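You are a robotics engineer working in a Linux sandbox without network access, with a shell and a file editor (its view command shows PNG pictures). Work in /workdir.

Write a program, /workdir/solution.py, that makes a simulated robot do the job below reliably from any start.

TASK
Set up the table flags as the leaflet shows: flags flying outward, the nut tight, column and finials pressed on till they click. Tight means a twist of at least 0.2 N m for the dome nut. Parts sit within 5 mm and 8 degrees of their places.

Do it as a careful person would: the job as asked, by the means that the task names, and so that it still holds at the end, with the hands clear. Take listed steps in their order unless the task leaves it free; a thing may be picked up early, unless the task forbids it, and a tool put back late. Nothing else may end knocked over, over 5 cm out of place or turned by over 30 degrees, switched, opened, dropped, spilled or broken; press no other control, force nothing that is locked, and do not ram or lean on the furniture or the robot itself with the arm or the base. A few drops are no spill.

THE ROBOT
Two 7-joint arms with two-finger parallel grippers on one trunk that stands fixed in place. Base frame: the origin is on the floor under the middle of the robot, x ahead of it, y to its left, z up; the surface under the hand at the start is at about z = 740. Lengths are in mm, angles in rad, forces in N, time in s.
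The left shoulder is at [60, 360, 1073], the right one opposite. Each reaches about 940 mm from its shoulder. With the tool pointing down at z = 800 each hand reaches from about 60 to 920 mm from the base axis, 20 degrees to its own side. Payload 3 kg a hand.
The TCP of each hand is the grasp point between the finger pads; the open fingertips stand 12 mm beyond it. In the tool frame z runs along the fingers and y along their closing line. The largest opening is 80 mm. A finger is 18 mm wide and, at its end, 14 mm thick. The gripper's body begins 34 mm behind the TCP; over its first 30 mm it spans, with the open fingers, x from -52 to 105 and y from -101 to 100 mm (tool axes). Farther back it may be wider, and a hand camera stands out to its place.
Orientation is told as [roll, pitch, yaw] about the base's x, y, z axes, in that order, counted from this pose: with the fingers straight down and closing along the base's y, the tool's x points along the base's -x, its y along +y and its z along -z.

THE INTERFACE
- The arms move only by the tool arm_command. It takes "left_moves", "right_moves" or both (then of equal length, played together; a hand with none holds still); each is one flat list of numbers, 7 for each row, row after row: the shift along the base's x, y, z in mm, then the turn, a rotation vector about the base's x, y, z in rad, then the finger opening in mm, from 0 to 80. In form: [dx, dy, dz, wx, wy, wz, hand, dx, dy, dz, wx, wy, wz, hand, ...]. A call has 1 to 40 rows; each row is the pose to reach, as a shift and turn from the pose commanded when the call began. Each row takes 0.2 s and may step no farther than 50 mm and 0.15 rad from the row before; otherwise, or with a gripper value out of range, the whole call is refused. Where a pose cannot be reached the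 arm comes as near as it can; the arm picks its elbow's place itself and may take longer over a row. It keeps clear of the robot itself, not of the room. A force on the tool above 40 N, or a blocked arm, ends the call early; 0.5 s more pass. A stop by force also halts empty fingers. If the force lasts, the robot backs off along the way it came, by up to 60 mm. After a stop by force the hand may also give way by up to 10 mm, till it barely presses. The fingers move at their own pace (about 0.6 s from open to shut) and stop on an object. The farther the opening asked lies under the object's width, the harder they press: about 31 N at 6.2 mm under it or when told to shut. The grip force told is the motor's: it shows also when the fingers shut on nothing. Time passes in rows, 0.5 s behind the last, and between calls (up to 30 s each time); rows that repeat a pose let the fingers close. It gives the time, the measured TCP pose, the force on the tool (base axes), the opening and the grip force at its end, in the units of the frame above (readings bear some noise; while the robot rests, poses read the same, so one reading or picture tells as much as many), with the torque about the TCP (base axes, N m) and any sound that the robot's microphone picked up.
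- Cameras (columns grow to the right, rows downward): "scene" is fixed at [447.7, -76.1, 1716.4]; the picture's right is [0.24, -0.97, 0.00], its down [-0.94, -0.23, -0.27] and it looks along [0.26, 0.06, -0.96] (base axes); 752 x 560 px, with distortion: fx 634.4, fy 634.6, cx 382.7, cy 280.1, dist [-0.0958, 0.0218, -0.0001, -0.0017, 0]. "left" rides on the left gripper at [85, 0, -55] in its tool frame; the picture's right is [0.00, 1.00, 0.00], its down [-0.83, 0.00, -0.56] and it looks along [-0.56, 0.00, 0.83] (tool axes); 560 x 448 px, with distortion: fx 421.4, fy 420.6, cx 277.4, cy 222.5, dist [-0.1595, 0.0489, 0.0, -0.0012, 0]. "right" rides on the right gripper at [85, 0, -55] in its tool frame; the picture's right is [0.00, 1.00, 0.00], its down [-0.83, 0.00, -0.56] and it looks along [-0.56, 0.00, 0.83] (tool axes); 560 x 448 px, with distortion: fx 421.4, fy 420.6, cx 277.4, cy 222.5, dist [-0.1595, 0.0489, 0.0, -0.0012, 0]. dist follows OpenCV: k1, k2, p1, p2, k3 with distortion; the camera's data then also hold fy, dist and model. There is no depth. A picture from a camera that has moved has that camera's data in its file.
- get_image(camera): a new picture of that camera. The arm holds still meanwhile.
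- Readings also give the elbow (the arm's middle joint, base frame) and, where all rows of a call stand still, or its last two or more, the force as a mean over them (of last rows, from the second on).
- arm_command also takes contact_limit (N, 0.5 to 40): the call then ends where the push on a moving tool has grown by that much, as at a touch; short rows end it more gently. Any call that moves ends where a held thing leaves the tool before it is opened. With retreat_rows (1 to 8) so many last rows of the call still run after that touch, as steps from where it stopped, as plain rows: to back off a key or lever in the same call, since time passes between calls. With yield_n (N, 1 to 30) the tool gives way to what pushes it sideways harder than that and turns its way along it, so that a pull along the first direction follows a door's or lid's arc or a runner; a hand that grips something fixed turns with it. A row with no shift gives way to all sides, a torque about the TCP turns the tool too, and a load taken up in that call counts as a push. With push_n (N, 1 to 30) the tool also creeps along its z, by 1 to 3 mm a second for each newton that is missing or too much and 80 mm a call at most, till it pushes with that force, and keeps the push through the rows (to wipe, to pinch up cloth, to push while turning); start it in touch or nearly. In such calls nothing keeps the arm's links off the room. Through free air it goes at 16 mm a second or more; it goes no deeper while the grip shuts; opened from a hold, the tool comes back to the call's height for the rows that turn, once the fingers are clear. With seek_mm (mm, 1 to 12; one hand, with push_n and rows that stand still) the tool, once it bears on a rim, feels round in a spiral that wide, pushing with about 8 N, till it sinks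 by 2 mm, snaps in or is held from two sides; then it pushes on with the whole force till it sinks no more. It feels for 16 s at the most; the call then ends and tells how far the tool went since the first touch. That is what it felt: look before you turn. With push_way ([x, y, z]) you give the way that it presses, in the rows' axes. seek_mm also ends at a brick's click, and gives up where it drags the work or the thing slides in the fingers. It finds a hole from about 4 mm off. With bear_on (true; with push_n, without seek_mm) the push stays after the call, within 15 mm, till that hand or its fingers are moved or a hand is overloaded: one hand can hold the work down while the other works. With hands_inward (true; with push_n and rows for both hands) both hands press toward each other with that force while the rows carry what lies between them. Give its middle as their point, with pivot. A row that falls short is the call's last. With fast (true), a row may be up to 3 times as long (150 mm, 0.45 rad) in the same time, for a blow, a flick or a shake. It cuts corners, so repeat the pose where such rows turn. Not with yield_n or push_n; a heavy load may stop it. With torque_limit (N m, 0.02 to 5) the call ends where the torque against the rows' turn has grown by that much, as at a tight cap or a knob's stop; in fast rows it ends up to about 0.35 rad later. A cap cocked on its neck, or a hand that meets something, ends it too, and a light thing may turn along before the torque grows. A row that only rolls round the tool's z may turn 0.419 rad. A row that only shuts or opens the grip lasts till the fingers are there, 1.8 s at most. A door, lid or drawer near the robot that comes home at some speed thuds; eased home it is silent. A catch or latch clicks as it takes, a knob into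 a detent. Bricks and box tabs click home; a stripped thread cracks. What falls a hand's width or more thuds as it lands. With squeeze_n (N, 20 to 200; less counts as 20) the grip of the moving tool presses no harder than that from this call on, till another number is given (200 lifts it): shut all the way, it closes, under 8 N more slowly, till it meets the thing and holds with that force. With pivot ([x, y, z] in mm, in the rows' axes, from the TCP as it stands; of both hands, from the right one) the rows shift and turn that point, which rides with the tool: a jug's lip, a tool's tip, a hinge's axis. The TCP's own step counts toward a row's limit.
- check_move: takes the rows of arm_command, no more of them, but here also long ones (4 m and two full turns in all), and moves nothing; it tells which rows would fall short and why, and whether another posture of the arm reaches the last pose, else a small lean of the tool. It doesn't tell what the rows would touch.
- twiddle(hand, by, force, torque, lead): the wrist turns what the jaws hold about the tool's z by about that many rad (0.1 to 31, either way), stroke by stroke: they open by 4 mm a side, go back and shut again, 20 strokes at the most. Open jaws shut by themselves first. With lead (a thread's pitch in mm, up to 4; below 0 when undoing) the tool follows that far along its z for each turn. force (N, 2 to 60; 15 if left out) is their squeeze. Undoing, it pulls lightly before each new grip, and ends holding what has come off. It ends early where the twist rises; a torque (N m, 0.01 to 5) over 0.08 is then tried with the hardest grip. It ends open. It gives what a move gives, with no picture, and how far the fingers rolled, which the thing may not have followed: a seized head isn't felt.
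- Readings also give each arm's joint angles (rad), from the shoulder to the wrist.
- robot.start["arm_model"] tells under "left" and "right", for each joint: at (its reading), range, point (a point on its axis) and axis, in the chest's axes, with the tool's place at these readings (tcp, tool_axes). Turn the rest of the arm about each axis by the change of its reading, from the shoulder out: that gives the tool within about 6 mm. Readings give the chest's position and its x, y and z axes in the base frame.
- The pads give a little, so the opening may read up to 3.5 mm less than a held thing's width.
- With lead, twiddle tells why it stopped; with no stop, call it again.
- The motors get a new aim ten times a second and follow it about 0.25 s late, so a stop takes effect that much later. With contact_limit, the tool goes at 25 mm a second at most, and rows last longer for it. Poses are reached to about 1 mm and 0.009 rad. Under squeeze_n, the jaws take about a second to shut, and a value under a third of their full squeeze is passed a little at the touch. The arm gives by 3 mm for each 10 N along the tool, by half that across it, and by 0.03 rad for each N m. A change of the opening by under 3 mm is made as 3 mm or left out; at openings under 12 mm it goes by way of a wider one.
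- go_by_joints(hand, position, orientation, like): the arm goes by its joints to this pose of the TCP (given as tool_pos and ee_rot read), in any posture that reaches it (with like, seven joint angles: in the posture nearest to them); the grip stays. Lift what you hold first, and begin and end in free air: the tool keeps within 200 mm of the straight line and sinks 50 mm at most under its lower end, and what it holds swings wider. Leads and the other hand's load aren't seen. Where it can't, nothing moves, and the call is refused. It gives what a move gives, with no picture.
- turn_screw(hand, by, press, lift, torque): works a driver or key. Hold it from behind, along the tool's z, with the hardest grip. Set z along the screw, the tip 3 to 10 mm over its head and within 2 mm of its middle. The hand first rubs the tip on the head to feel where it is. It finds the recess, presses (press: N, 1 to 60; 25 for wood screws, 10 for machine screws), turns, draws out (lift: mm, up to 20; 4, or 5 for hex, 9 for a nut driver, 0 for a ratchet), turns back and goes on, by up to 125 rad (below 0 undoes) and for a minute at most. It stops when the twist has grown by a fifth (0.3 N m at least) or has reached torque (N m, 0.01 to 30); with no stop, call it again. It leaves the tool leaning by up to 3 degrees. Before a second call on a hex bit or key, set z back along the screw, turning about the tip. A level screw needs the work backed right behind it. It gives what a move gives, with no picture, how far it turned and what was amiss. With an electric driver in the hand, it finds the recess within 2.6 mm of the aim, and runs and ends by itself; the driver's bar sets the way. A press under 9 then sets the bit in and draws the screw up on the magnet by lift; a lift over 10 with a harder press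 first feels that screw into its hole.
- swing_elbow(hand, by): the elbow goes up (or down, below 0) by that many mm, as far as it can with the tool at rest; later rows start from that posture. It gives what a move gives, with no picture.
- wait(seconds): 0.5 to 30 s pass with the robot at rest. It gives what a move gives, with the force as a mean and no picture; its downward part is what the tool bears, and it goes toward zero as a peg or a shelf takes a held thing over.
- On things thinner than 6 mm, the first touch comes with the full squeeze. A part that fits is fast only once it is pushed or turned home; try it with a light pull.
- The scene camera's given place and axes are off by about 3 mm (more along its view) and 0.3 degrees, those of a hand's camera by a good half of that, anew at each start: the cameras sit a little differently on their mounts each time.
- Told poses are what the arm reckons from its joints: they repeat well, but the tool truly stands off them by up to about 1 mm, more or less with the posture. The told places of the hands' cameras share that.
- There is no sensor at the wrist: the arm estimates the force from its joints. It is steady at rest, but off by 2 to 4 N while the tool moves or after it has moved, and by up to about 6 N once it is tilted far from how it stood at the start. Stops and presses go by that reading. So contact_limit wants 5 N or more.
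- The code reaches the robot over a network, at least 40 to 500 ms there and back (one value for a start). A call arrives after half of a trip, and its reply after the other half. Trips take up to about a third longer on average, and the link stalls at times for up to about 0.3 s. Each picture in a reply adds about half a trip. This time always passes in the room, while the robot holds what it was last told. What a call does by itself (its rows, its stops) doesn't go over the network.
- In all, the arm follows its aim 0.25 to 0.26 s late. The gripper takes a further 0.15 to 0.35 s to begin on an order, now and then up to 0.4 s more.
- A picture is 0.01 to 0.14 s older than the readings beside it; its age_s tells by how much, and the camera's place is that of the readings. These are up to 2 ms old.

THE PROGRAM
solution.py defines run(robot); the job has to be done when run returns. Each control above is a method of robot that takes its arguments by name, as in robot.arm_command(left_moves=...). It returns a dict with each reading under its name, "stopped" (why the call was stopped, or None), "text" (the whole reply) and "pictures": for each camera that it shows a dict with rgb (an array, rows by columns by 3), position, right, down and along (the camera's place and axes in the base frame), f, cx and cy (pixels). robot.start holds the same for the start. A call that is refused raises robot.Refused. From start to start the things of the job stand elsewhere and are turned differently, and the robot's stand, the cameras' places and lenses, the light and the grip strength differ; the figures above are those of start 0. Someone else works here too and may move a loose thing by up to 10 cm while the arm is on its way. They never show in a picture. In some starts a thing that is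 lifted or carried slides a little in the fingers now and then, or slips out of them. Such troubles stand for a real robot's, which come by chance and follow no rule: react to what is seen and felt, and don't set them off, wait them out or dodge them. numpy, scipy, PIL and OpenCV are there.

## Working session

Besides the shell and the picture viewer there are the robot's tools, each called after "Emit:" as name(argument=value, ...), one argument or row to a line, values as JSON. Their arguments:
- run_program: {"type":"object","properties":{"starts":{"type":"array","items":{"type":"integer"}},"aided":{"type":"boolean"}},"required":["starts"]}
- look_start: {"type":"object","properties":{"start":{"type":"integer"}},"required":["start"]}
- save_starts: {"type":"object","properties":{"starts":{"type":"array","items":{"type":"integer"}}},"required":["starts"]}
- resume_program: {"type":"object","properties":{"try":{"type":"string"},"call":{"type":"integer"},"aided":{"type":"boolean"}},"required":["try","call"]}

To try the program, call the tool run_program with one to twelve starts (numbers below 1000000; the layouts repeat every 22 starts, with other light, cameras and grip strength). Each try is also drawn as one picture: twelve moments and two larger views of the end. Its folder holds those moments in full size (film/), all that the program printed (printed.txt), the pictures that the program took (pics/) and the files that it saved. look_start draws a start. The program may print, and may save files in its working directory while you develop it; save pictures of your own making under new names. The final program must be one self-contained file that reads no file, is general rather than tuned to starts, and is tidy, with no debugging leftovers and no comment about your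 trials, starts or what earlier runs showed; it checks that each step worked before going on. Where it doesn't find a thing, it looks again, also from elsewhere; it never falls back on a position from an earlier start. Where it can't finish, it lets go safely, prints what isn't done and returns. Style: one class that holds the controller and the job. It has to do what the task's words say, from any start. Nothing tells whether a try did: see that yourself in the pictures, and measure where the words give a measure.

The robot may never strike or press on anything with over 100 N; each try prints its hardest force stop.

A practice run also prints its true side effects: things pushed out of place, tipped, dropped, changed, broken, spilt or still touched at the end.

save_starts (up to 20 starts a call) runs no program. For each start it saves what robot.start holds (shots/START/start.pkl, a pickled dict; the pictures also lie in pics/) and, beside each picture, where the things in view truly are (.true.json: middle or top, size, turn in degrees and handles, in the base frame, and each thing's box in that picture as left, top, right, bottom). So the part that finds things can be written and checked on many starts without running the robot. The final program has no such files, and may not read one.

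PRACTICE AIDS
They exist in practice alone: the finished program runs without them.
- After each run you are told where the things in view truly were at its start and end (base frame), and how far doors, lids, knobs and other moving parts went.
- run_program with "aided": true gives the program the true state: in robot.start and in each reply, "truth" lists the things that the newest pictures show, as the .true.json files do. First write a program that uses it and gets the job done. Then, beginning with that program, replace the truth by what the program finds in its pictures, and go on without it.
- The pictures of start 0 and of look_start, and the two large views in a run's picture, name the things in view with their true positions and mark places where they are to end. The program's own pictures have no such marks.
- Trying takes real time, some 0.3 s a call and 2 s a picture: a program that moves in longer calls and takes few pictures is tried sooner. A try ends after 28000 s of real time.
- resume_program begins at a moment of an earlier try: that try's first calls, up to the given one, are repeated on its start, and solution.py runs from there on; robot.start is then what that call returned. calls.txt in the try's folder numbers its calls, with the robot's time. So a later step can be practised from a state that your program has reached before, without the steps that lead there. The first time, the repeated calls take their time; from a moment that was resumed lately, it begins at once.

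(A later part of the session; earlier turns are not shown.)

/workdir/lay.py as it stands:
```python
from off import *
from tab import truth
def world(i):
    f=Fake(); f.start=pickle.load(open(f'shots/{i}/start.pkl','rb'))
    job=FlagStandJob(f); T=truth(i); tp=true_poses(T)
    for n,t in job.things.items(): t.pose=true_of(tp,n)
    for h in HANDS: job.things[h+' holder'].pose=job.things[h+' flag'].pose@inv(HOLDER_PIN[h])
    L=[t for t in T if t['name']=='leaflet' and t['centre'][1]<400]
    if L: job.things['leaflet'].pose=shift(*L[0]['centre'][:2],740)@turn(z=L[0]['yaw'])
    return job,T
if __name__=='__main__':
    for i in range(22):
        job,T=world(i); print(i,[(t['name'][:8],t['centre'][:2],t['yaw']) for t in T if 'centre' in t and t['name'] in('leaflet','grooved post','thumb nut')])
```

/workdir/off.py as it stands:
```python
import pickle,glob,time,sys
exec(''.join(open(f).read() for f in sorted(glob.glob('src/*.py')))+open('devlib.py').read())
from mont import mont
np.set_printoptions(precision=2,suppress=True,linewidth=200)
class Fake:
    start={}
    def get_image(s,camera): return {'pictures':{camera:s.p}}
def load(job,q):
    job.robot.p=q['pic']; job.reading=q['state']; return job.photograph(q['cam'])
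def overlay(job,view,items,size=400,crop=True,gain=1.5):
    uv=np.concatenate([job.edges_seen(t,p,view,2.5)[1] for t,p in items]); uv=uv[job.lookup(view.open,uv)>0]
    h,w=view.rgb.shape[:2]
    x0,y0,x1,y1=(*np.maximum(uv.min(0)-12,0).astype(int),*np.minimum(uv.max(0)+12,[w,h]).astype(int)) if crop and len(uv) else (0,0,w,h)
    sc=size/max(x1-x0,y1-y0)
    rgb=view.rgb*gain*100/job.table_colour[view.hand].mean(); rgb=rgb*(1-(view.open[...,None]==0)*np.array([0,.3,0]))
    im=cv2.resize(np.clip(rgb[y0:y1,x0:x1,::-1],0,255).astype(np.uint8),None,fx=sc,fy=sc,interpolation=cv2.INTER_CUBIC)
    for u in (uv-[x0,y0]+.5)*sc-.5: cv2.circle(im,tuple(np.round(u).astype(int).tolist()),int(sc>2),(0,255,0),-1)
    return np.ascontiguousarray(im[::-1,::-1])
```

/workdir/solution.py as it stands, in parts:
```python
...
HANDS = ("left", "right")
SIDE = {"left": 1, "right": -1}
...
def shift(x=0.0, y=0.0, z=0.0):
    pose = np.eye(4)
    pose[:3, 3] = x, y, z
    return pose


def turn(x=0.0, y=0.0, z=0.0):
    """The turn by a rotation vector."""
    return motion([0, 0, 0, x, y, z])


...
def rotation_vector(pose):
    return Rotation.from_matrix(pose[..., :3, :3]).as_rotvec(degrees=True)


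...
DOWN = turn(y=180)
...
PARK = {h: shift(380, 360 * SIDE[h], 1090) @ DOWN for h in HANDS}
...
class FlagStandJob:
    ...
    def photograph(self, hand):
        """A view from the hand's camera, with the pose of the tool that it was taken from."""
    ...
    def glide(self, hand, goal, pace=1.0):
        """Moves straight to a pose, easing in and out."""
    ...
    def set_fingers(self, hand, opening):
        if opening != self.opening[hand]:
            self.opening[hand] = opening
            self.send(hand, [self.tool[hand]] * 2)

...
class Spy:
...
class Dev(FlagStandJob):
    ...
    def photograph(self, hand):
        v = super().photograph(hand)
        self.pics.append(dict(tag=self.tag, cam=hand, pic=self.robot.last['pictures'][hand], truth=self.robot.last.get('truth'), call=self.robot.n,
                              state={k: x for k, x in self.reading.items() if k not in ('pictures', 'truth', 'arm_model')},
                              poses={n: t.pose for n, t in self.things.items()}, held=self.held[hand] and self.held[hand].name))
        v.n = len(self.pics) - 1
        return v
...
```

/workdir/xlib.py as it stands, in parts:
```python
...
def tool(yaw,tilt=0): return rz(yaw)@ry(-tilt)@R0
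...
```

```bash
cd /workdir && cat src/g_job.py; cat build.sh devlib.py devrun.py lg.sh sub.py
```

```text
    # ------------------------------------------------------------- taking and putting

    def pick(self, thing, plan):
        """Takes a thing as planned, after close looks at it, and lifts it free."""
        hand, handling = plan.hand, HANDLING[thing.kind]
        thing.pose = plan.source
        above = self.drawn_back(hand, thing.pose @ plan.grasp, thing)
        self.travel(hand, above, opening=handling.opening)
        views = []
        for back in (20, 0):
            views.append(self.photograph(hand))
            if not self.refresh(thing, views):
                raise Mishap(f"the {thing.name} is not where it was")
            goal = thing.pose @ plan.grasp @ shift(z=-back)
            if self.feel(hand, goal, 10, 4) and norm((self.tool[hand] - goal)[:3, 3]) > 2.5:
                self.glide(hand, above)
                raise Mishap(f"the hand touched something on its way to the {thing.name}")
        self.set_fingers(hand, 0)
        if not 3.5 < self.reading[hand + "_width"] < handling.width + 3:
            self.let_go(hand, handling.opening, above)
            raise Mishap(f"the fingers missed the {thing.name}")
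        miss = inv(self.tool[hand]) @ thing.pose @ plan.grasp
        thing.grip = thing.taken = motion([miss[0, 3], 0, miss[2, 3], 0, rotation_vector(miss)[1], 0]) @ inv(plan.grasp)
        self.held[hand], thing.on, thing.fitted = thing, None, False
        if self.feel(hand, shift(*self.lift_out(thing) * thing.pose[:3, 2]) @ self.tool[hand], 20, 3):
            raise Mishap(f"the {thing.name} sticks")

    def let_go(self, hand, opening, away):
        """Opens the fingers and draws the hand away."""
        if self.held[hand]:
            self.held[hand].grip = self.held[hand] = None
        self.set_fingers(hand, opening)
        self.glide(hand, away, 0.6)

    def ease_off(self, hand, axis, idle):
        """Backs off along the axis till the tool barely presses."""
        excess = self.push(hand, axis) - idle - 2
        if excess > 2:
            self.send(hand, [shift(*0.3 * excess * axis) @ self.tool[hand]])

    def put_down(self, hand, thing, pose, ceiling=1200):
        """Stands the held thing on the table."""
        self.travel(hand, shift(z=self.lift_out(thing)) @ pose @ inv(thing.grip), ceiling)
        self.feel(hand, shift(z=-1.5 - 2 * (thing.kind == "base")) @ pose @ inv(thing.grip), 10, 1.5)
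        self.ease_off(hand, UP, 0)
        self.let_go(hand, HANDLING[thing.kind].opening, self.drawn_back(hand, self.tool[hand], thing))
        thing.pose = pose
        if not self.refresh(thing, [self.photograph(hand)]):
            raise Mishap(f"the {thing.name} does not stand where it was put")

    def plan_aside(self, thing, keep_off=()):
        """A plan to move a small part to a free place near the robot, away from the given points too, or None."""
        with self.imagining(len(STEPS)):
            stand = self.obstacles()
        spots = grid(x=(105, 15), y=(375, 15), rz=(thing.period // 2, 45)) + [645, 0, TABLE, 0, 0, 0]
        spots = spots[norm(spots[:, :3] - thing.pose[:3, 3], axis=1).argsort()]
        feet = carry(motion(spots), spread(thing.points * [1, 1, 0], 8))[..., :2]
        points = np.concatenate([self.obstacles([thing]), stand, *keep_off])
        room = np.min([KDTree(points[:, :2]).query(feet)[0], self.inland(feet) - 10,
                       KDTree(points[points[:, 2] > TABLE + 70, :2]).query(feet)[0] - 30], (0, 2))
        for wanted, nearest in product((45, 30, 15), (30, None)):
            if (room > wanted).any():
                poses = motion(spread(spots[room > wanted][:nearest], 10 + thing.period // 9))
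                plan = self.plan(thing, poses, grasps=self.grasps(thing, rough=True))
                if plan:
                    return plan
        return None

    def set_aside(self, thing, keep_off=()):
        plan = self.plan_aside(thing, keep_off)
        if plan is None:
            raise Mishap(f"no hand can get at the {thing.name}")
        self.pick(thing, plan)
        self.put_down(plan.hand, thing, plan.target)

    # ------------------------------------------------------------------- the base

    @contextmanager
    def imagining(self, steps=None):
        """Lets poses be changed for a thought, first as if so many steps were done, and then puts them back."""
        poses = [(thing, thing.pose) for thing in self.things.values()]
        try:
            if steps is not None:
                self.move_to(self.things["base"], self.site)
                for thing in (self.things[name] for name in STEPS[:steps]):
                    thing.pose = self.seat(thing)[1]
            yield
        finally:
            for thing, pose in poses:
                thing.pose = pose

    def small_parts(self):
        return [t for t in self.known() if t.kind in ("column", "yoke", "nut", "finial") and not t.fitted]

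    def plan_fitting(self, thing):
        """The best hand and grip to take a thing to its seat, or None."""
        seat = self.seat(thing)[1]
        ignore = [self.things[name] for name in ("nut", "yoke", "column")] if thing.kind == "sign" else []
        grasps = self.grasps(thing)[:1] if thing.kind == "nut" else None
        return self.plan(thing, [seat], lift=HANDLING[thing.kind].mouth + 15, grasps=grasps, ignore=ignore)

    def rehearse(self, site):
        """What it would cost to put up poles, flags and sign with the base at this site."""
        cost = 0
        with self.imagining():
            for thing in self.small_parts():
                thing.pose = None
            self.things["base"].pose = site
            for thing in (self.things[name] for name in STEPS):
                if thing.pose is not None:
                    plan = self.plan_fitting(thing)
                    if plan is None:
                        return np.inf
                    cost += plan.cost
                thing.pose = self.seat(thing)[1]
        return cost

    def choose_site(self):
        """A pose for the base, facing the robot, at which both arms can do all the steps."""
        base, small = self.things["base"], self.small_parts()
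        fixed = self.obstacles([base, *small])
        middle = np.mean([self.things[hand + " holder"].pose[1, 3] for hand in HANDS])
        sites = []
        for x, y, *_, yaw in grid(x=(60, 20), y=(80, 20), rz=(30, 15)):
            site = shift(670 + x, middle + y, TABLE) @ turn(z=yaw - 90)
            nut = carry(site @ BASE_SEATS["nut"], [0, 0, 13.5])
            reach = min(self.strain(hand, shift(*nut) @ DOWN) for hand in HANDS)
            if self.least_gap(base.boxes, site, fixed) > 10 and reach < np.inf \
                    and norm(fixed[fixed[:, 2] > nut[2] + 25, :2] - nut[:2], axis=1).min() > 122:
                in_way = sum(self.least_gap(base.boxes, site, carry(t.pose, t.points)) < 14 for t in small)
                sites.append((reach + 6 * in_way + abs(x - 20) / 20 + abs(y) / 20 + abs(yaw) / 10, site))
        sites.sort(key=first)
        awkward = [thing for thing in small if self.fetching_cost(thing) > 28]
        best = np.inf, None
        for tried, (cost, site) in enumerate(sites):
            if tried >= (30 if awkward else 10) and best[1] is not None:
                break
            self.site = site
            cost += self.rehearse(site)
            for thing in awkward:
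                if cost < best[0]:
                    cost += min(self.fetching_cost(thing), *self.fetching_costs_later(thing), 60)
            best = min(best, (cost, site), key=first)
        if best[1] is None:
            raise Mishap("there is no room for the stand")
        return best[1]

    def base_way(self, site, but=()):
        """A plan to carry the base low over the table to a site and the room it sweeps, or None."""
        base = self.things["base"]
        with self.imagining():
            for thing in but:
                thing.pose = None
            plans = [self.plan(base, [site], [hand], grasps=[grasp]) for hand in HANDS for grasp in self.grasps(base)]
            for plan in sorted(filter(None, plans), key=lambda plan: plan.cost)[:4]:
                start, goal = (shift(z=self.lift_out(base)) @ pose @ plan.grasp for pose in (base.pose, site))
                path = self.route(plan.hand, start, goal, 10, self.obstacles([base]), (base.boxes, inv(plan.grasp)), LOW)
                if path:
                    ways = [self.way(plan.hand, a, b)[0] for a, b in zip([start] + path, path)]
                    plan.swept = np.concatenate([carry(at(share) @ inv(plan.grasp), base.points[::3])
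                                                 for at in ways for share in np.linspace(0, 1, 12)])
                    return plan
        return None

    def place_base(self):
        """Takes the base one stage nearer to its site, or a small part out of its way; True once it is there."""
        base, small = self.things["base"], self.small_parts()
        if norm((base.pose - self.site)[:2, 3]) < 6 and norm(rotation_vector(inv(self.site) @ base.pose)) < 5:
            return True
        turned = turn(z=heading(base.pose[:, 0]))
        stops = [self.site] + [shift(x, self.site[1, 3], TABLE) @ turned for x in (710, 670, 630) if x < base.pose[0, 3] - 20]
        for stop in stops:
            plan = self.base_way(stop)
            if plan:
                self.pick(base, plan)
                self.put_down(plan.hand, base, stop, LOW)
                return False
            plan = self.base_way(stop, small)
            if plan:
                nearest = min(small, key=lambda t: cdist(carry(t.pose, t.points[::9])[:, :2], plan.swept[:, :2]).min())
                self.set_aside(nearest, [plan.swept, carry(self.site, base.points)])
                return False
        raise Mishap("the base cannot be moved")

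    def fetching_cost(self, thing):
        """How hard it is to get hold of a small part where it is now."""
        best, points = np.inf, self.obstacles([thing])
        sources = [thing.pose @ spin for spin in self.spins(thing)]
        for (cost, grasp), hand in product(self.grasps(thing, rough=True), HANDS):
            best = cost + self.easiest(hand, thing, sources, grasp, points, self.lift_out(thing), best - cost)[0]
        return best

    def fetching_costs_later(self, thing):
        """How hard that will be before each of the steps to come, up to the part's own."""
        costs = []
        for steps in range(sum(t.fitted for t in self.known()), STEPS.index(thing.name) + 1):
            with self.imagining(steps):
                costs.append(self.fetching_cost(thing))
        return costs

    def look_ahead(self):
        """Fetches a small part that would be hard to get at in its turn, if now is the time; True if there is none."""
        for thing in sorted(self.small_parts(), key=lambda t: STEPS.index(t.name)):
            with self.imagining(STEPS.index(thing.name)):
                plan = self.plan_fitting(thing)
            if plan and (plan.cost < 14 or thing.taken is not None):
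                continue
            if self.fetching_cost(thing) < min(self.fetching_costs_later(thing)) + 2 and self.plan_aside(thing):
                self.set_aside(thing)
                return False
        return True

    # ------------------------------------------------------------------ fitting parts

    def line_up(self, hand, thing, spin):
        """Looks at the held thing and its seat from two sides, and returns the seat."""
        height = shift(z=HANDLING[thing.kind].mouth + 14)
        views = []
        for aside in (-34, 34):
            tool = self.seat(thing)[1] @ spin @ height @ inv(thing.grip)
            points, load = self.obstacles([thing]), (thing.boxes, thing.grip)
            free = [pose for pose in (tool @ shift(y=aside), tool @ shift(y=aside / 2))
                    if self.clearance(hand, pose, self.reading[hand + "_width"], points, load) > 5
                    and self.strain(hand, pose, slack=5) < np.inf]
            self.travel(hand, (free + [tool])[0])
            views.append(self.photograph(hand))
        self.refit_grip(hand, thing, views)
        support = self.seat(thing)[0]
        if not self.refresh(support, views):
            raise Mishap(f"the {support.name} is not where it was")
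        return self.seat(thing)[1] @ spin

    def lower(self, hand, thing, seat):
        """Feels the held thing down onto its seat, and returns how far above it the thing stopped."""
        mouth = HANDLING[thing.kind].mouth
        for height in (mouth + 8, mouth + 5, mouth + 3):
            self.glide(hand, seat @ shift(z=height) @ inv(thing.grip))
        self.idle = self.push(hand, seat[:3, 2])
        end = 3 if thing.kind == "sign" else -1.5
        for height, step in ((mouth - 5, 1), (5, 4 if mouth > 30 else 1), (end, 1)):
            if height < (inv(seat) @ thing.pose)[2, 3] and self.feel(hand, seat @ shift(z=height) @ inv(thing.grip), 7, step):
                break
        return (inv(seat) @ thing.pose)[2, 3]

    def press(self, hand, thing, seat, most):
        """Presses the held thing along its seat's axis with growing force, and tells whether it clicked."""
        axis = seat[:3, 2]
        for _ in range(30):
            force = self.push(hand, axis) - self.idle
            if "snap" in self.heard or force > most or (inv(seat) @ thing.pose)[2, 3] < -4:
                break
            self.send(hand, [shift(*-(1.5 if force < most - 6 else 0.7) * axis) @ self.tool[hand]])
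        return "snap" in self.heard

    def insert(self, hand, thing, spin):
        """Puts the held thing into its seat, feeling round where it lands on the rim, and returns the seat."""
        handling = HANDLING[thing.kind]
        for attempt, (x, y) in enumerate(TRIALS):
            if attempt % 5 == 0:
                seat = self.line_up(hand, thing, spin)
            aim = seat @ shift(x, y)
            self.heard = ""
            if self.lower(hand, thing, aim) > handling.home:
                self.press(hand, thing, aim, 8)
            if (inv(aim) @ thing.pose)[2, 3] <= handling.home:
                return aim
            self.glide(hand, aim @ shift(z=handling.mouth + 10) @ inv(thing.grip))
        raise Mishap(f"the {thing.name} does not go in")

    def roll(self, hand, angle, step=22, sink=0, **options):
        """Turns the upright tool clockwise as it sinks, and returns how far it came and whether it was stopped."""
        start, rows = self.tool[hand], int(abs(angle) / step) + 1
        stopped = self.send(hand, [shift(z=-share * sink) @ start @ turn(z=share * angle)
                                   for share in np.arange(1, rows + 1) / rows], **options)
        return self.attitude(hand, start)[1] - self.attitude(hand, self.tool[hand])[1], stopped

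    def screw_on(self, hand):
        """Runs the nut in the fingers down its thread, stroke by stroke, till it has thrice borne the twist."""
        top = self.tool[hand][:3, 3]
        middle = self.attitude(hand, self.tool[hand])[2] - 45 * SIDE[hand]
        turned, stops = 0, 0
        while stops < 3:
            if turned > THREAD + 400:
                raise Mishap("the nut does not get tight")
            room = self.attitude(hand, self.tool[hand])[1] - (middle - 138)
            if stops or room < 30:
                self.set_fingers(hand, 36)
                back = 20 if stops and room < 240 else 276 - room
                self.roll(hand, -back)
                self.glide(hand, shift(*top - min(turned, THREAD) / 360 * UP) @ turn(z=middle - 138 + room + back) @ DOWN)
                self.set_fingers(hand, 0)
                room += back
            slack = THREAD - 100 - turned
            angle, step = (min(room, slack), 22) if slack > 20 and not stops else (min(room, 60), 3)
            angle, stopped = self.roll(hand, angle, step, angle / 360, torque_limit=TWIST)
            turned, stops = turned + angle, (stops + 1) * stopped
        if turned < THREAD - 500:
            raise Mishap("the nut jams on its thread")

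    def install(self, thing):
        """Fits a part to the stand, or moves it to where that can be done; True once it is fitted."""
        if thing.fitted:
            return True
        if thing.grip is None:
            plan = self.plan_fitting(thing)
            if plan is None:
                self.set_aside(thing)
                return False
            thing.spin = inv(self.seat(thing)[1]) @ plan.target
            self.pick(thing, plan)
        hand = next(hand for hand in HANDS if self.held[hand] is thing)
        seat = self.insert(hand, thing, thing.spin)
        if thing.kind in ("column", "finial") and not self.press(hand, thing, seat, 30):
            raise Mishap(f"the {thing.name} does not click")
        self.ease_off(hand, seat[:3, 2], self.idle)
        if thing.kind == "nut":
            self.held[hand] = thing.grip = None
            self.screw_on(hand)
        self.let_go(hand, 13 if thing.kind == "sign" else HANDLING[thing.kind].opening,
                    shift(*42 * seat[:3, 2]) @ self.tool[hand])
        thing.on, thing.pose = self.seat(thing)
        thing.fitted = True
        self.refresh(thing, [self.photograph(hand)])
        return True

    def run(self):
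        self.survey()
        left, right = (self.things[hand + " finial"] for hand in HANDS)
        left.pose, right.pose = sorted((left.pose, right.pose), key=lambda pose: -pose[1, 3])
        self.site = self.choose_site()
        steps = [self.place_base] + [partial(self.install, self.things[name]) for name in STEPS]
        for step in steps:
            mishaps = 0
            for _ in range(8):
                try:
                    if self.look_ahead() and step():
                        break
                except Mishap as mishap:
                    print(mishap)
                    mishaps += 1
                    if any(self.held.values()) or mishaps > 1:
                        raise
                    self.survey()
            else:
                return
        for hand in HANDS:
            self.travel(hand, PARK[hand])
#!/bin/bash
cd /workdir
if [ "$1" = final ]; then (cat src/*.py; printf '\n\ndef run(robot):\n    FlagStandJob(robot).run()\n') > solution.py
else cat src/*.py devlib.py devrun.py > solution.py; fi
python3 -m py_compile solution.py && wc -l solution.py
# development only: true poses from the aids
def true_poses(truth):
    out = {}
    names = {'flag stand base': ('base', (0, 0, 16)), 'two socket yoke': ('yoke', (0, 0, 20.3)), 'flag pole': ('pole', (0, 0, 95)),
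             'blue flag': ('left flag', (55, 0, 37.5)), 'red flag': ('right flag', (55, 0, 37.5)), 'welcome sign': ('sign', (0, 0, 18)),
             'square column': ('column', (0, 0, 33)), 'dome nut': ('nut', (0, 0, 10)), 'spear finial': ('finial', (0, 0, 15.3)),
             'flag holder': ('holder', (0, 0, 23.3))}
    seen = set()
    for t in truth or []:
        if t['name'] in names and (t['name'], tuple(t['centre'])) not in seen:
            seen.add((t['name'], tuple(t['centre'])))
            n, c = names[t['name']]
            out.setdefault(n, []).append(shift(*t['centre']) @ turn(z=t['yaw']) @ inv(shift(*c)))
    return out
def true_of(tp, name, near=None):
    c = tp.get(name) or tp.get(name.split()[-1]) or []
    if not c: return None
    if near is not None: return min(c, key=lambda p: norm(p[:3, 3] - near[:3, 3]))
    return max(c, key=lambda p: p[1, 3] * SIDE.get(name.split()[0], 1))
CENTRES = dict(base=(0,0,16), yoke=(0,0,20.3), pole=(0,0,95), flag=(55,0,37.5), sign=(0,0,18), column=(0,0,33), nut=(0,0,10), finial=(0,0,15.3), holder=(0,0,23.3))

import pickle, time, traceback
np.set_printoptions(precision=1, suppress=True, linewidth=200)
class Spy:
    def __init__(s, robot):
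        s.r = robot; s.start = robot.start; s.Refused = robot.Refused; s.n = 0; s.truth = robot.start.get('truth')
    def __getattr__(s, name):
        def call(**k):
            s.n += 1; r = getattr(s.r, name)(**k); s.last = r
            if 'truth' in r and name == 'get_image': s.truth = r['truth']
            ex = [x[:170] for x in r['text'].split('\n') if name != 'get_image' and not x.startswith(('left_', 'right_', 'chest', 'time', 'left joints', 'right joints', 'stops so far'))]
            if ex: log('   !', s.n, ex)
            return r
        return call
LOG = open('log.txt', 'w')
def log(*a): print(*a, file=LOG, flush=True)
def brief(a):
    if isinstance(a, Record): return getattr(a, 'name', None) or (f"plan({a.hand},{a.cost:.1f},tilt {np.degrees(np.arccos(np.clip(-a.grasp[2,2],-1,1))):.0f})" if hasattr(a, 'grasp') else 'rec')
    if isinstance(a, np.ndarray) and a.shape == (4, 4): return f"{a[:3,3]}/{heading(a[:,0]):.0f}"
    if isinstance(a, (list, tuple)): return '[' + ','.join(brief(x) for x in a[:2]) + ']'
    if isinstance(a, float): return f'{a:.2f}'
    return str(a)[:40]
class Dev(FlagStandJob):
    pics = []; tag = ''
    def photograph(self, hand):
        v = super().photograph(hand)
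        self.pics.append(dict(tag=self.tag, cam=hand, pic=self.robot.last['pictures'][hand], truth=self.robot.last.get('truth'), call=self.robot.n,
                              state={k: x for k, x in self.reading.items() if k not in ('pictures', 'truth', 'arm_model')},
                              poses={n: t.pose for n, t in self.things.items()}, held=self.held[hand] and self.held[hand].name))
        v.n = len(self.pics) - 1
        return v
    def errors(self, things):
        tp = true_poses(self.robot.truth); out = []
        for t in things:
            if t.pose is None or t.kind == 'leaflet': continue
            c = np.array(CENTRES[t.kind]); T = true_of(tp, t.name, t.pose)
            if T is not None and norm(carry(t.pose, c) - carry(T, c)) < 150:
                p = max(t.period, 1e-3); out.append(f"{t.name} s={t.score:.2f} err {carry(t.pose, c) - carry(T, c)} {(heading(t.pose[:,0]) - heading(T[:,0]) + p / 2) % p - p / 2:.1f}")
        return out
def traced(name, after):
    f = getattr(FlagStandJob, name)
    def g(self, *a, **k):
        head = f"[{self.robot.n} p{len(self.pics)} t{self.reading['time']:.0f}] {name}({', '.join(map(brief, a))})"
        if not after: log(head); self.tag = name + ' ' + ' '.join(brief(x) for x in a if isinstance(x, Record))
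        t = time.process_time(); r = f(self, *a, **k); t = time.process_time() - t
        if after:
            h = a[0] if a and isinstance(a[0], str) and a[0] in HANDS else None
            log('   ', head, '->', brief(r), f'{t:.1f}s' if t > 1 else '', *self.errors([x for x in a if isinstance(x, Record) and hasattr(x, 'kind')] if name.startswith(('re','loc')) else []),
                *([self.reading[h + '_force'], self.reading[h + '_moment'][2], self.reading[h + '_width'], self.reading[h + '_gripper_force'], self.tool[h][:3, 3]] if h else []))
        return r
    setattr(Dev, name, g)
for n in 'sweep survey pick put_down set_aside install insert place_base screw_on let_go inspect'.split():
    if hasattr(FlagStandJob, n): traced(n, False)
for n in 'refresh refit_grip refit_seat locate feel lower press roll line_up choose_site set_fingers'.split():
    if hasattr(FlagStandJob, n): traced(n, True)
def run(robot):
    job = Dev(Spy(robot))
    try: job.run()
    except Exception as e: log(traceback.format_exc()); print('FAILED', repr(e))
    finally:
        log('cpu', time.process_time()); pickle.dump(job.pics, open('pics.pkl', 'wb'))
#!/bin/bash
# lg.sh RUNPREFIX [from-pattern] [extra exclude]
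grep -v "set_fingers\|locate\|stopped in row${3:+\\|$3}" runs/$1*/log.txt | cut -c1-190 | awk "/${2:-.}/{f=1} f"
def sub(f,a,b):
    f='src/'+[x for x in __import__('os').listdir('src') if x.startswith(f)][0] if len(f)==1 else f
    s=open(f).read(); assert s.count(a)==1,(f,a,s.count(a)); open(f,'w').write(s.replace(a,b))
```

```bash
cd /workdir && ls runs | tr '\n' ' '; echo; for f in $(grep -l "left the tool" runs/*/log.txt runs/*/printed.txt 2>/dev/null); do echo == $f; grep -B4 "left the tool" $f | grep -v set_fing | cut -c1-170 | head -6; done; python3 - <<'E'
import pickle,glob
s=pickle.load(open(sorted(glob.glob('shots/*/start.pkl'))[0],'rb'))
m=s['arm_model']['left']
print(m.keys())
for k,v in m.items():
    if isinstance(v,list) and isinstance(v[0],dict):
        for j in v: print(j)
    else: print(k,v)
E
cat ov.py slid.py bench.py dry.py
```

```text
003_start3 004_start0 005_start0 006_start0 007_start0 008_start0 009_start0 010_start0 011_start0 012_start1 013_start22 013_start25 013_start27 013_start29 013_start33 013_start36 014_start1 015_start5 016_start6 017_start6 018_start6 019_start6 020_start6 021_start0 021_start1 021_start2 021_start3 021_start4 021_start5 022_start51 022_start52 022_start55 022_start56 022_start57 022_start58 022_start59 022_start60 022_start61 022_start62 022_start64 022_start65 023_start64 024_start11 024_start12 024_start14 024_start17 024_start18 024_start20 024_start21 024_start3 024_start5 024_start7 024_start8 024_start9 025_start23 025_start26 025_start28 025_start32 025_start37 025_start41 
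== runs/017_start6/log.txt
    [181 p25 t518] stroke(left, nut, [742.6  24.7 815. ]/-90, 279.85) -> 0.11  [-0.4, -0.2, -0.5] 0.07 35.8 0.2 [747.9  25.1 834.5]
   ! 187 ['stopped in row 16 (left hand): the held thing left the tool; the commanded pose is now the measured one']
--
    [214 p34 t631] feel(left, [750.4  41.3 858.6]/146, 10, 4) -> False  [-0.1, 1.1, 1.1] 0.21 48.0 0.1 [750.8  41.5 859. ]
    [216 p35 t633] refresh(nut, [rec,rec]) -> True  nut s=0.15 err [-8.   5.8  7.1] -0.2
    [216 p35 t633] feel(left, [752.2  41.2 837. ]/148, 10, 4) -> False  [-1.7, 2.1, 0.6] 0.23 48.0 0.0 [752.2  41.1 837. ]
== runs/024_start14/log.txt
    [143 p33 t375] feel(right, [589.8  22.4 753.5]/-80, 10, 4) -> False  [1.3, -0.2, 0.2] -0.1 35.5 0.1 [589.5  21.8 753.8]
    [145 p33 t378] feel(right, [589.6  21.7 765.7]/-80, 20, 3) -> False  [0.4, 0.8, -2.4] -0.06 19.6 27.1 [589.5  21.8 766.1]
[146 p33 t380] insert(right, yoke, [ 0. -0.  0.]/180)
   ! 147 ['stopped in row 6 (right hand): the held thing left the tool; the commanded pose is now the measured one']
== runs/024_start7/log.txt
    [45 p13 t137] feel(left, [823.4  44.9 755.8]/-17, 10, 4) -> False  [0.3, 1.0, -0.1] 0.16 41.4 0.2 [823.4  44.7 755.6]
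    [47 p13 t141] feel(left, [823.6  44.9 767.6]/-17, 20, 3) -> False  [0.7, -0.3, -1.9] -0.06 25.1 29.4 [823.9  45.1 767.8]
[48 p13 t142] put_down(left, nut, [550. 270. 740.]/-15)
   ! 51 ['heard: thud', 'stopped in row 33 (left hand): the held thing left the tool; the commanded pose is now the measured one']
== runs/024_start8/log.txt
    [29 p10 t96] feel(left, [824.1 102.1 806.8]/-131, 10, 4) -> False  [0.8, -0.9, 2.1] -0.15 36.4 0.1 [824.3 102.2 806. ]
    [31 p10 t100] feel(left, [824.3 102.1 818.1]/-130, 20, 3) -> False  [0.2, -1.0, 0.6] -0.22 8.9 24.7 [824.1 102.3 818.1]
[32 p10 t102] put_down(left, column, [550. -75. 740.]/-45)
   ! 35 ['stopped in row 7 (left hand): the held thing left the tool; the commanded pose is now the measured one']
== runs/025_start41/log.txt
    [67 p20 t141] refresh(yoke, [rec,rec]) -> True  yoke s=0.73 err [0.9 1.  0.3] 0.3
    [67 p20 t141] feel(right, [ 576.9 -117.   753.5]/-156, 10, 4) -> False  [1.1, 1.4, -0.1] 0.07 35.9 0.0 [ 576.6 -117.6  753.1]
    [69 p20 t145] feel(right, [ 576.4 -117.6  765.1]/-156, 20, 3) -> False  [0.8, 1.7, -2.3] 0.04 19.5 26.6 [ 576.6 -117.3  765.8]
   ! 71 ['stopped in row 8 (right hand): the held thing left the tool; the commanded pose is now the measured one']
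dict_keys(['at', 'range', 'point', 'axis', 'slides', 'tcp', 'tool_axes'])
at [0.26005, -0.01187, 0.08744, 2.23524, 0.0014, 0.91839, 0.34627]
range [[-2.86234, 2.86234], [-1.72788, 1.72788], [-2.86234, 2.86234], [0.10472, 3.03687], [-2.86234, 2.86234], [-0.57596, 3.12414], [-3.64774, 2.07694]]
point [[60.0, 360.0, 0.0], [60.0, 360.0, 0.0], [56.4, 361.0, 316.0], [134.0, 332.9, 316.9], [468.0, 212.1, 149.3], [468.0, 212.1, 149.3], [550.7, 182.2, 42.2]]
axis [[0.0, 0.0, -1.0], [0.2571, 0.9664, 0.0], [0.0114, -0.003, -0.9999], [0.3406, 0.9402, 0.001], [-0.7471, 0.27, 0.6074], [0.3398, 0.9405, 0.0], [0.0003, -0.0001, 1.0]]
slides [False, False, False, False, False, False, False]
tcp [550.6, 182.2, -57.8]
tool_axes [[-1.0, 0.0004, 0.0003], [0.0004, 1.0, 0.0001], [-0.0003, 0.0001, -1.0]]
from off import *
# usage: ov.py RUN ids [names] : overlays with the poses as they stood at the next picture
def setup(d):
    P=pickle.load(open(d+'/pics.pkl','rb')); f=Fake(); f.start=P[0]['state']; job=FlagStandJob(f)
    V=[load(job,q) for q in P[:8]]
    for h in HANDS: job.calibrate(h,[v for v in V if v.hand==h])
    return job,P,V
def at(job,P,i,nxt=1):
    q=P[i]; v=load(job,q); n=P[min(max(i+nxt,8),len(P)-1)]
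    for k,t in job.things.items(): t.pose=(q if k in(q['held'],n['held']) else n)['poses'][k]
    return v
if __name__=='__main__':
    d=glob.glob('runs/'+sys.argv[1]+'*')[-1]; job,P,V=setup(d); ims=[]
    for x in eval(sys.argv[2]):
        i,names=(x,None) if isinstance(x,int) else (x[0],x[1:])
        v=at(job,P,i); im=overlay(job,v,[(t,t.pose) for t in job.known() if not names or t.name in names],int(sys.argv[4]),bool(names),1.3)
        cv2.putText(im,f"{i} {P[i]['tag']}",(4,14),0,.5,(0,255,255)); ims.append(im)
    mont(ims,int(sys.argv[3]),'v/a.png')
from ov import *
for d in sorted(sum([glob.glob('runs/'+p+'*') for p in sys.argv[1:]],[])):
    P=pickle.load(open(d+'/pics.pkl','rb')); n=0
    for i,q in enumerate(P):
        if q['held']:
            nm=q['held']; c=np.array(CENTRES[nm.split()[-1]]); pose=q['poses'][nm]; T=true_of(true_poses(q['truth']),nm,pose); n+=1
            if T is None: continue
            st=q['state']; R=Rotation.from_euler('xyz',st[q['cam']+'_ee_rot']).as_matrix()@DOWN[:3,:3]
            e=(carry(T,c)-carry(pose,c))@R
            if norm(e)>3: print(d[5:],i,nm,'true-est in tool',e,st[q['cam']+'_width'],st[q['cam']+'_gripper_force'])
from ov import *
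from multiprocessing import Pool
# line-up benchmark: support fit from perturbed starts; error relative to the held thing's own error
def one(d):
    job,P,V=setup(d); out=[]; rng=np.random.default_rng(0); seen=set()
    for i,q in enumerate(P[:-1]):
        if q['tag'].startswith('insert') and P[i+1]['tag']==q['tag'] and q['tag'] not in seen:
            seen.add(q['tag']); vs=[at(job,P,i,0),at(job,P,i+1,0)]; t=job.things[q['held']]
            if KINDS and t.kind not in KINDS: continue
            for n in STEPS: job.things[n].on=job.seat(job.things[n])[0] if STEPS.index(n)<STEPS.index(t.name) else None
            sup=job.seat(t)[0]; tp=true_poses(q['truth']+P[i+1]['truth']); T=true_of(tp,sup.name,sup.pose); c=np.array(CENTRES[sup.kind]); p0=sup.pose.copy(); R=[]
            if sup.kind!='pole':
                p0=shift(*T[:2,3],p0[2,3])@turn(z=heading(p0[:,0])+(heading(T[:,0])-heading(p0[:,0])+90)%180-90)
                if sup.kind=='base':
                    sup.pose=p0
                    for n in STEPS[:STEPS.index(t.name)]: job.things[n].pose=job.seat(job.things[n])[1]
            for k in range(5):
                m=rng.uniform(-1,1,6)*([0,0,0,2,2,0] if sup.kind=='pole' else [3,3,0,0,0,2]); job.move_to(sup,p0@motion(m))
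                s,p=job.settle(sup,vs,sup.pose); job.move_to(sup,p); mouth=carry(job.seat(t)[1],[0,0,HANDLING[t.kind].mouth])
                R.append([s,*mouth[:2],*(carry(p,c)-carry(T,c))[:2],0 if sup.kind=='pole' else (heading(p[:,0])-heading(T[:,0])+90)%180-90])
            R=np.array(R); out.append((t.kind,d[5:],i,np.median(R[:,0]),norm(np.ptp(R[:,1:3],axis=0)),np.median(R[:,3:],0)))
    return out
KINDS=sys.argv[2:]
if __name__=='__main__':
    cv2.setNumThreads(1); A=sum(Pool(2).map(one,sorted(glob.glob('runs/'+sys.argv[1]+'*'))),[])
    for k in sorted({a[0] for a in A}): print(k,' '.join(f"[{a[1][9:]}:{a[2]} s{a[3]:.2f} ~{a[4]:.1f} {a[5][0]:.1f},{a[5][1]:.1f},{a[5][2]:.1f}]" for a in A if a[0]==k))
from lay import *
import traceback
from multiprocessing import Pool
LEAF={1:(1009,-45,-84),2:(1085,-171,-79),4:(1050,98,-96),5:(1045,-53,-83),6:(998,48,-93)}
for d in glob.glob('runs/*/leaf.txt'): LEAF[int(d.split('start')[1].split('/')[0])%22]=eval(open(d).read())
class Dry(FlagStandJob):
    def send(s,hand,poses,**o):
        s.set_tool(hand,poses[-1]); s.reading=dict(s.reading); s.heard='snap'; s.reading[hand+'_width']=s.opening[hand] or s.w; s.reading['stopped']=None; return False
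    def photograph(s,h): return None
    def refresh(s,*a,**k): return True
    def refit_grip(s,*a): return False
    def survey(s): s.table_colour=dict(left=1,right=1); s.sweep()
    def screw_on(s,*a): pass
    def inspect(s): return True
    def pick(s,t,p):
        s.w=HANDLING[t.kind].width; s.out.append(f"{t.name[0] if ' ' in t.name else ''}{t.kind[:3]}:{p.hand[0].upper()}{p.cost:.0f}/{np.degrees(np.arccos(np.clip(-p.grasp[2,2],-1,1))):.0f}"); super().pick(t,p)
    def put_down(s,h,t,p,*a): s.out[-1]+=f">{p[0,3]:.0f},{p[1,3]:.0f}"+(f",{heading(p[:,0]):.0f}" if t.kind=='base' else ''); super().put_down(h,t,p,*a)
def make(i):
    job,T=world(i%22); job.__class__=Dry; job.out=[]; job.robot.Refused=KeyError; L=job.things['leaflet']; b=job.things['base'].pose
    for t in job.things.values():
        if t.kind in('flag','pole','sign'): t.on,t.pose=job.storage(t)
    if i%22 in LEAF: x,y,a=LEAF[i%22]; L.pose=shift(x,y,740)@turn(z=a)
    else:
        L.pose=shift(b[0,3]+240,b[1,3],740)@turn(z=-90)
        while job.least_gap(L.boxes,L.pose,np.concatenate([carry(t.pose,t.points) for t in job.known([L])]))<20: L.pose=shift(5)@L.pose
    return job
def one(i):
    job=make(i); t0=time.process_time()
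    if any(t.pose is None for t in job.things.values()): return f'{i} missing {[t.name for t in job.things.values() if t.pose is None]}'
    import off; off.print=lambda *a:job.out.append('!!'+' '.join(map(str,a)))
    try: job.run()
    except Exception as e: job.out.append('FAIL '+(repr(e) if isinstance(e,Mishap) else traceback.format_exc()))
    return f"{i} {time.process_time()-t0:.0f}s "+' '.join(job.out)
if __name__=='__main__':
    for r in Pool(2).imap(one,eval(sys.argv[1])): print(r,flush=True)
```

```bash
cd /workdir && cat off.py lay.py x2.py sv.py; python3 slid.py 024 022 2>&1 | head -20
```

```text
import pickle,glob,time,sys
exec(''.join(open(f).read() for f in sorted(glob.glob('src/*.py')))+open('devlib.py').read())
from mont import mont
np.set_printoptions(precision=2,suppress=True,linewidth=200)
class Fake:
    start={}
    def get_image(s,camera): return {'pictures':{camera:s.p}}
def load(job,q):
    job.robot.p=q['pic']; job.reading=q['state']; return job.photograph(q['cam'])
def overlay(job,view,items,size=400,crop=True,gain=1.5):
    uv=np.concatenate([job.edges_seen(t,p,view,2.5)[1] for t,p in items]); uv=uv[job.lookup(view.open,uv)>0]
    h,w=view.rgb.shape[:2]
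    x0,y0,x1,y1=(*np.maximum(uv.min(0)-12,0).astype(int),*np.minimum(uv.max(0)+12,[w,h]).astype(int)) if crop and len(uv) else (0,0,w,h)
    sc=size/max(x1-x0,y1-y0)
    rgb=view.rgb*gain*100/job.table_colour[view.hand].mean(); rgb=rgb*(1-(view.open[...,None]==0)*np.array([0,.3,0]))
    im=cv2.resize(np.clip(rgb[y0:y1,x0:x1,::-1],0,255).astype(np.uint8),None,fx=sc,fy=sc,interpolation=cv2.INTER_CUBIC)
    for u in (uv-[x0,y0]+.5)*sc-.5: cv2.circle(im,tuple(np.round(u).astype(int).tolist()),int(sc>2),(0,255,0),-1)
    return np.ascontiguousarray(im[::-1,::-1])
from off import *
from tab import truth
def world(i):
    f=Fake(); f.start=pickle.load(open(f'shots/{i}/start.pkl','rb'))
    job=FlagStandJob(f); T=truth(i); tp=true_poses(T)
    for n,t in job.things.items(): t.pose=true_of(tp,n)
    for h in HANDS: job.things[h+' holder'].pose=job.things[h+' flag'].pose@inv(HOLDER_PIN[h])
    L=[t for t in T if t['name']=='leaflet' and t['centre'][1]<400]
    if L: job.things['leaflet'].pose=shift(*L[0]['centre'][:2],740)@turn(z=L[0]['yaw'])
    return job,T
if __name__=='__main__':
    for i in range(22):
        job,T=world(i); print(i,[(t['name'][:8],t['centre'][:2],t['yaw']) for t in T if 'centre' in t and t['name'] in('leaflet','grooved post','thumb nut')])

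class Exp(Dev):
    def run(s):
        s.survey(); rng=np.random.default_rng(int(s.things['base'].pose[0,3]*100)); b=s.things['base'].pose[:3,3]
        for name in ('column','left finial','right finial','nut','yoke','left pole','right pole','left flag','right flag','sign'):
            t=s.things[name]
            try:
                plan=s.plan(t,[t.pose],lift=60)
                if not plan: continue
                s.pick(t,plan); h=plan.hand
                rise={'pole':rng.uniform(60,130),'flag':rng.uniform(30,230),'finial':rng.uniform(60,260)}.get(t.kind,rng.uniform(50,110))
                for k in range(20):
                    to=t.pose[:3,3]+rng.uniform(0.2,1)*(np.array([690,b[1],0])-t.pose[:3,3])
                    goal=shift(*(to-t.pose[:3,3])[:2],rise+3*k)@s.tool[h]
                    if s.strain(h,goal)<np.inf and s.clearance(h,goal,20,s.obstacles([t]),(t.boxes,t.grip))>15: break
                s.travel(h,goal); s.tag='held '+name; s.photograph(h)
                log('DROP',name,carry(t.pose,CENTRES[t.kind]))
                s.held[h]=t.grip=t.pose=None; s.opening[h]=60; s.glide(h,shift(z=15)@goal)
            except Mishap as m:
                log('MISHAP',m)
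                if any(s.held.values()): break
        for h in HANDS: s.travel(h,PARK[h])
        s.sweep()
        seen=set()
        for q in s.pics[-8:]:
            for t in q['truth']:
                k=(t['name'],tuple(t.get('centre',())))
                if k not in seen and any(w in t['name'] for w in ('flag','finial','dome','yoke','column','sign')) and 'holder' not in t['name']: seen.add(k); log('REST',t)
def run(robot):
    job = Exp(Spy(robot))
    try: job.run()
    except Exception as e: log(traceback.format_exc()); print('FAILED', repr(e))
    finally: pickle.dump(job.pics, open('pics.pkl', 'wb'))
from ov import *
# survey regression: sv.py RUNPREFIX...
from multiprocessing import Pool
def one(d):
    job,P,V=setup(d); job.sweep=lambda:V; T=sum([p['truth'] or [] for p in P[:8]],[]); tp=true_poses(T)
    L=[t for t in T if t['name']=='leaflet' and t['centre'][1]<400]
    if L: tp['leaflet']=[shift(*L[0]['centre'][:2],740)@turn(z=L[0]['yaw'])]
    t0=time.process_time(); out=d[5:]
    try: job.survey()
    except Exception as e: out+=' FAIL '+repr(e)
    for t in job.known():
        U=true_of(tp,t.name,t.pose); e=0 if U is None else norm((carry(U,t.middle)-carry(t.pose,t.middle))[:2]); a=0 if U is None else abs((heading(t.pose[:,0])-heading(U[:,0])+t.period/2)%t.period-t.period/2)
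        out+=f" {t.kind[:2]}{t.score*100:.0f}"+(f"(!{e:.0f},{a:.0f})" if e>3.5 or a>3 else '')
    return out+f' {time.process_time()-t0:.0f}s'
if __name__=='__main__':
    cv2.setNumThreads(1)
    for r in Pool(2).imap(one,sorted(d for p in sys.argv[1:] for d in glob.glob('runs/'+p+'*') if glob.glob(d+'/pics.pkl'))): print(r)
024_start11 41 left flag true-est in tool [ 1.72  0.05 -3.01] 11.5 29.1
024_start12 36 right pole true-est in tool [0.35 1.32 9.54] 4.8 44.1
024_start12 37 right pole true-est in tool [-0.34  1.06  9.3 ] 4.8 44.1
024_start12 41 left flag true-est in tool [ 2.07  0.03 -2.42] 11.4 44.0
024_start12 42 left flag true-est in tool [ 1.42 -0.04 -2.79] 11.4 43.7
024_start14 63 left flag true-est in tool [ 2.4   0.09 -4.07] 11.5 26.7
024_start14 64 left flag true-est in tool [ 1.48 -0.91 -3.61] 11.5 26.7
024_start18 41 left flag true-est in tool [-16.41   1.17  37.12] 10.8 23.2
024_start18 42 left flag true-est in tool [-16.22   1.23  36.78] 10.8 23.6
024_start18 43 left flag true-est in tool [-28.52  19.99  20.46] 10.6 22.7
024_start18 44 left flag true-est in tool [-28.38  19.53  20.67] 10.6 23.0
024_start20 26 nut true-est in tool [1.97 2.51 0.08] 25.2 29.9
024_start20 27 nut true-est in tool [1.94 2.34 0.09] 25.2 30.0
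024_start20 41 left flag true-est in tool [ 1.77 -1.75 -2.71] 11.5 30.1
024_start20 42 left flag true-est in tool [ 1.71 -1.71 -2.38] 11.5 29.8
024_start20 46 right flag true-est in tool [-0.65 -3.32 -0.47] 11.5 29.7
024_start20 47 right flag true-est in tool [-0.95 -2.92 -1.13] 11.5 30.1
024_start3 46 right flag true-est in tool [ 1.73 -1.3  -2.99] 11.6 39.1
024_start3 47 right flag true-est in tool [ 1.81 -1.44 -3.4 ] 11.6 39.2
024_start5 44 left flag true-est in tool [ 0.55  0.06 -6.24] 11.5 39.9
```

```bash
cd /workdir && ./build.sh && cat > x3.py <<'E'

class Exp(Dev):
    def say(s,tag,h,goal):
        r=s.reading; print(tag,h,'err',(s.tool[h]-goal)[:3,3],f'{norm(rotation_vector(inv(goal)@s.tool[h])):.1f}','q',np.round(r[h+'_joint angles'] if h+'_joint angles' in r else r[h+'_joint_angles'],2).tolist(),'el',np.round(r[h+'_elbow']),'F',r[h+'_force'],r['stopped'])
    def go(s,tag,h,goal):
        try: s.glide(h,goal)
        except Mishap as m: print(m, s.reading['text'][:200])
        s.say(tag,h,goal)
    def run(s):
        for g,t in (HANDS,HANDS[::-1]):
            s.go('park',t,PARK[t]); s.set_fingers(g,20); s.set_fingers(t,36)
            for yaw,lean in ((-90,90),(0,90),(-180,90),(-90,110)):
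                P=shift(560,0,1100); y=yaw*SIDE[g]
                s.go('pre',g,P@turn(z=y)@DOWN); s.go(f'hor {yaw} {lean}',g,P@turn(x=-lean*SIDE[g])@turn(z=y)@DOWN)
                if yaw==-90 and g=='left':
                    T=lambda z:P@shift(0,-6,z)@turn(z=90)@DOWN
                    s.go('t',t,shift(0,-200,0)@T(120))
                    for z in (100,60,40,30,24)+((14,) if lean>100 else ()): s.go(f't{z}',t,T(z))
                    s.photograph(t); s.photograph(g); s.robot.get_image(camera='scene')
                    s.go('t',t,T(120)); s.go('t',t,shift(0,-200,0)@T(120)); s.go('park',t,PARK[t])
                s.go('back',g,P@turn(z=y)@DOWN)
def run(robot):
    job = Exp(Spy(robot))
    try: job.run()
    except Exception as e: print(traceback.format_exc())
E
cat x3.py >> solution.py
```

```text
1407 solution.py
```

Emit:
run_program(
  starts=[0],
  aided=true,
)

```text
start 0: the program ran to its end; ended at 186 s after 55 calls; force stops 0; side effects: none; picture: runs/026_start0/film.png
truly, at the start (base frame, mm): flag stand base middle [743.0, -61.0, 756.0], turned -142.0 degrees; two socket yoke middle [632.0, -236.0, 760.0], turned -66.0 degrees; flag pole middle [808.0, 89.0, 847.0], turned -101.0 degrees; blue flag middle [764.0, 150.0, 789.0], turned 79.0 degrees; flag pole middle [822.0, -203.0, 847.0], turned -85.0 degrees; red flag middle [772.0, -256.0, 789.0], turned -85.0 degrees; welcome sign middle [717.0, 154.0, 770.0], turned -101.0 degrees; square column middle [526.0, 90.0, 773.0], turned 148.0 degrees; dome nut middle [621.0, 159.0, 750.0], turned 22.0 degrees; spear finial middle [634.0, 97.0, 755.0], turned -100.0 degrees; spear finial middle [571.0, -263.0, 755.0], turned 167.0 degrees; flag holder middle [768.0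, 144.0, 763.0], turned -101.0 degrees; flag holder middle [777.0, -250.0, 763.0], turned -85.0 degrees; thumb nut middle [655.0, 480.0, 748.0], turned 180.0 degrees; grooved post middle [775.0, 481.0, 834.0], turned -90.0 degrees
truly, at the end (base frame, mm): flag stand base middle [743.0, -61.0, 756.0], turned -142.0 degrees; two socket yoke middle [632.0, -236.0, 760.0], turned -66.0 degrees; flag pole middle [808.0, 89.0, 847.0], turned -101.0 degrees; blue flag middle [764.0, 150.0, 789.0], turned 79.0 degrees; flag pole middle [822.0, -203.0, 847.0], turned -85.0 degrees; red flag middle [772.0, -256.0, 789.0], turned -85.0 degrees; welcome sign middle [717.0, 154.0, 770.0], turned -101.0 degrees; square column middle [526.0, 90.0, 773.0], turned 148.0 degrees; dome nut middle [621.0, 159.0, 750.0], turned 22.0 degrees; spear finial middle [634.0, 97.0, 755.0], turned -100.0 degrees; spear finial middle [571.0, -263.0, 755.0], turned 167.0 degrees; flag holder middle [768.0, 144.0, 763.0], turned -101.0 degrees
 -285. 1371.] F [-1.5, -0.4, -0.5] None
t24 right err [-0.2 -0.3  0.6] 0.1 q [0.53, 0.17, 0.09, 1.71, -0.02, 1.26, -0.95] el [ 172. -285. 1371.] F [-1.6, 0.1, 1.0] None
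t14 right err [0.3 0.9 7.3] 0.3 q [0.53, 0.17, 0.09, 1.72, -0.02, 1.25, -0.95] el [ 172. -285. 1370.] F [-2.4, 1.3, 13.3] None
t right err [-0.2 -1.2 -7.8] 0.1 q [0.53, 0.17, 0.1, 1.48, -0.02, 1.48, -0.95] el [ 173. -285. 1370.] F [-0.5, -0.3, 0.7] None
t right err [-0.8  0.   0.4] 0.4 q [0.35, -0.12, -0.05, 1.82, -0.0, 1.44, -1.26] el [ 103. -349. 1397.] F [-1.0, 1.0, -0.7] None
park right err [ 0.6  0.8 -0.6] 0.4 q [0.04, -0.74, -0.03, 2.69, -0.02, 1.2, 0.02] el [ -92. -368. 1362.] F [-0.6, -0.4, 0.7] None
back left err [0.2 0.3 0.5] 0.3 q [-0.16, 0.28, 0.87, 1.75, -0.22, 1.22, -0.8] el [ 205.  320. 1363.] F [0.9, -0.7, 1.0] None
park left err [-0.2 -0.1 -0.4] 0.4 q [-0.52, -0.83, 0.45, 2.68, 0.34, 1.26, -0.32] el [ -81.  237. 1341.] F [0.0, 1.4, 1.3] None
pre right err [-0.2 -0.4  0. ] 0.3 q [0.46, 0.19, 0.18, 1.75, -0.04, 1.2, -0.92] el [ 178. -285. 1368.] F [-2.0, 0.6, -1.9] None
hor -90 90 right err [-0.1  0.1  0.5] 0.1 q [0.17, 0.16, 0.17, 2.18, 1.79, 1.31, -2.37] el [ 187. -324. 1372.] F [1.4, 1.5, 0.5] None
back right err [-0.5  0.  -0.5] 0.2 q [0.44, 0.19, 0.2, 1.75, -0.04, 1.2, -0.92] el [ 180. -286. 1367.] F [-1.2, 1.0, -0.6] None
pre right err [ 0.4 -0.3  0.3] 0.2 q [0.53, 0.19, 0.1, 1.75, -0.02, 1.2, 0.64] el [ 177. -282. 1368.] F [-1.2, -0.2, -1.2] None
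hor 0 90 right err [ 0.6 -0.3 -0.5] 0.4 q [0.25, 0.17, 0.09, 2.18, 1.8, 1.32, -0.81] el [ 187. -320. 1371.] F [-1.1, 1.7, 0.7] None
back right err [-0.2  0.5  0.4] 0.5 q [0.5, 0.19, 0.13, 1.74, -0.02, 1.21, 0.65] el [ 178. -282. 1367.] F [-1.0, 0.0, 0.3] None
pre right err [0.  0.  0.1] 0.6 q [0.35, 0.2, 0.3, 1.74, -0.06, 1.21, -2.49] el [ 184. -290. 1367.] F [-0.8, -0.5, 0.2] None
hor -180 90 right err [-0.1 -0.3  0. ] 0.3 q [-0.94, 1.53, 1.62, 2.3, 0.01, 0.2, -3.1] el [ 313. -566. 1089.] F [-0.5, 1.8, -1.1] None
back right err [0.4 0.3 0.3] 0.2 q [-0.37, 0.4, 1.15, 1.74, -0.38, 1.26, -2.27] el [ 230. -345. 1351.] F [-0.8, 0.2, 0.0] None
pre right err [-0.2  0.3 -0.4] 0.3 q [-0.16, 0.28, 0.88, 1.75, -0.22, 1.22, -0.8] el [ 206. -320. 1362.] F [-1.6, -0.3, -0.4] None
hor -90 110 right err [-0.8 -0.8 -0.1] 0.4 q [-0.74, 0.64, 1.16, 2.16, 1.69, 1.21, -2.62] el [ 270. -448. 1308.] F [1.1, 0.7, 1.2] None
back right err [0.7 0.3 0.2] 0.3 q [-0.16, 0.28, 0.88, 1.74, -0.23, 1.22, -0.8] el [ 208. -320. 1361.] F [-1.4, -0.9, 0.6] None
```

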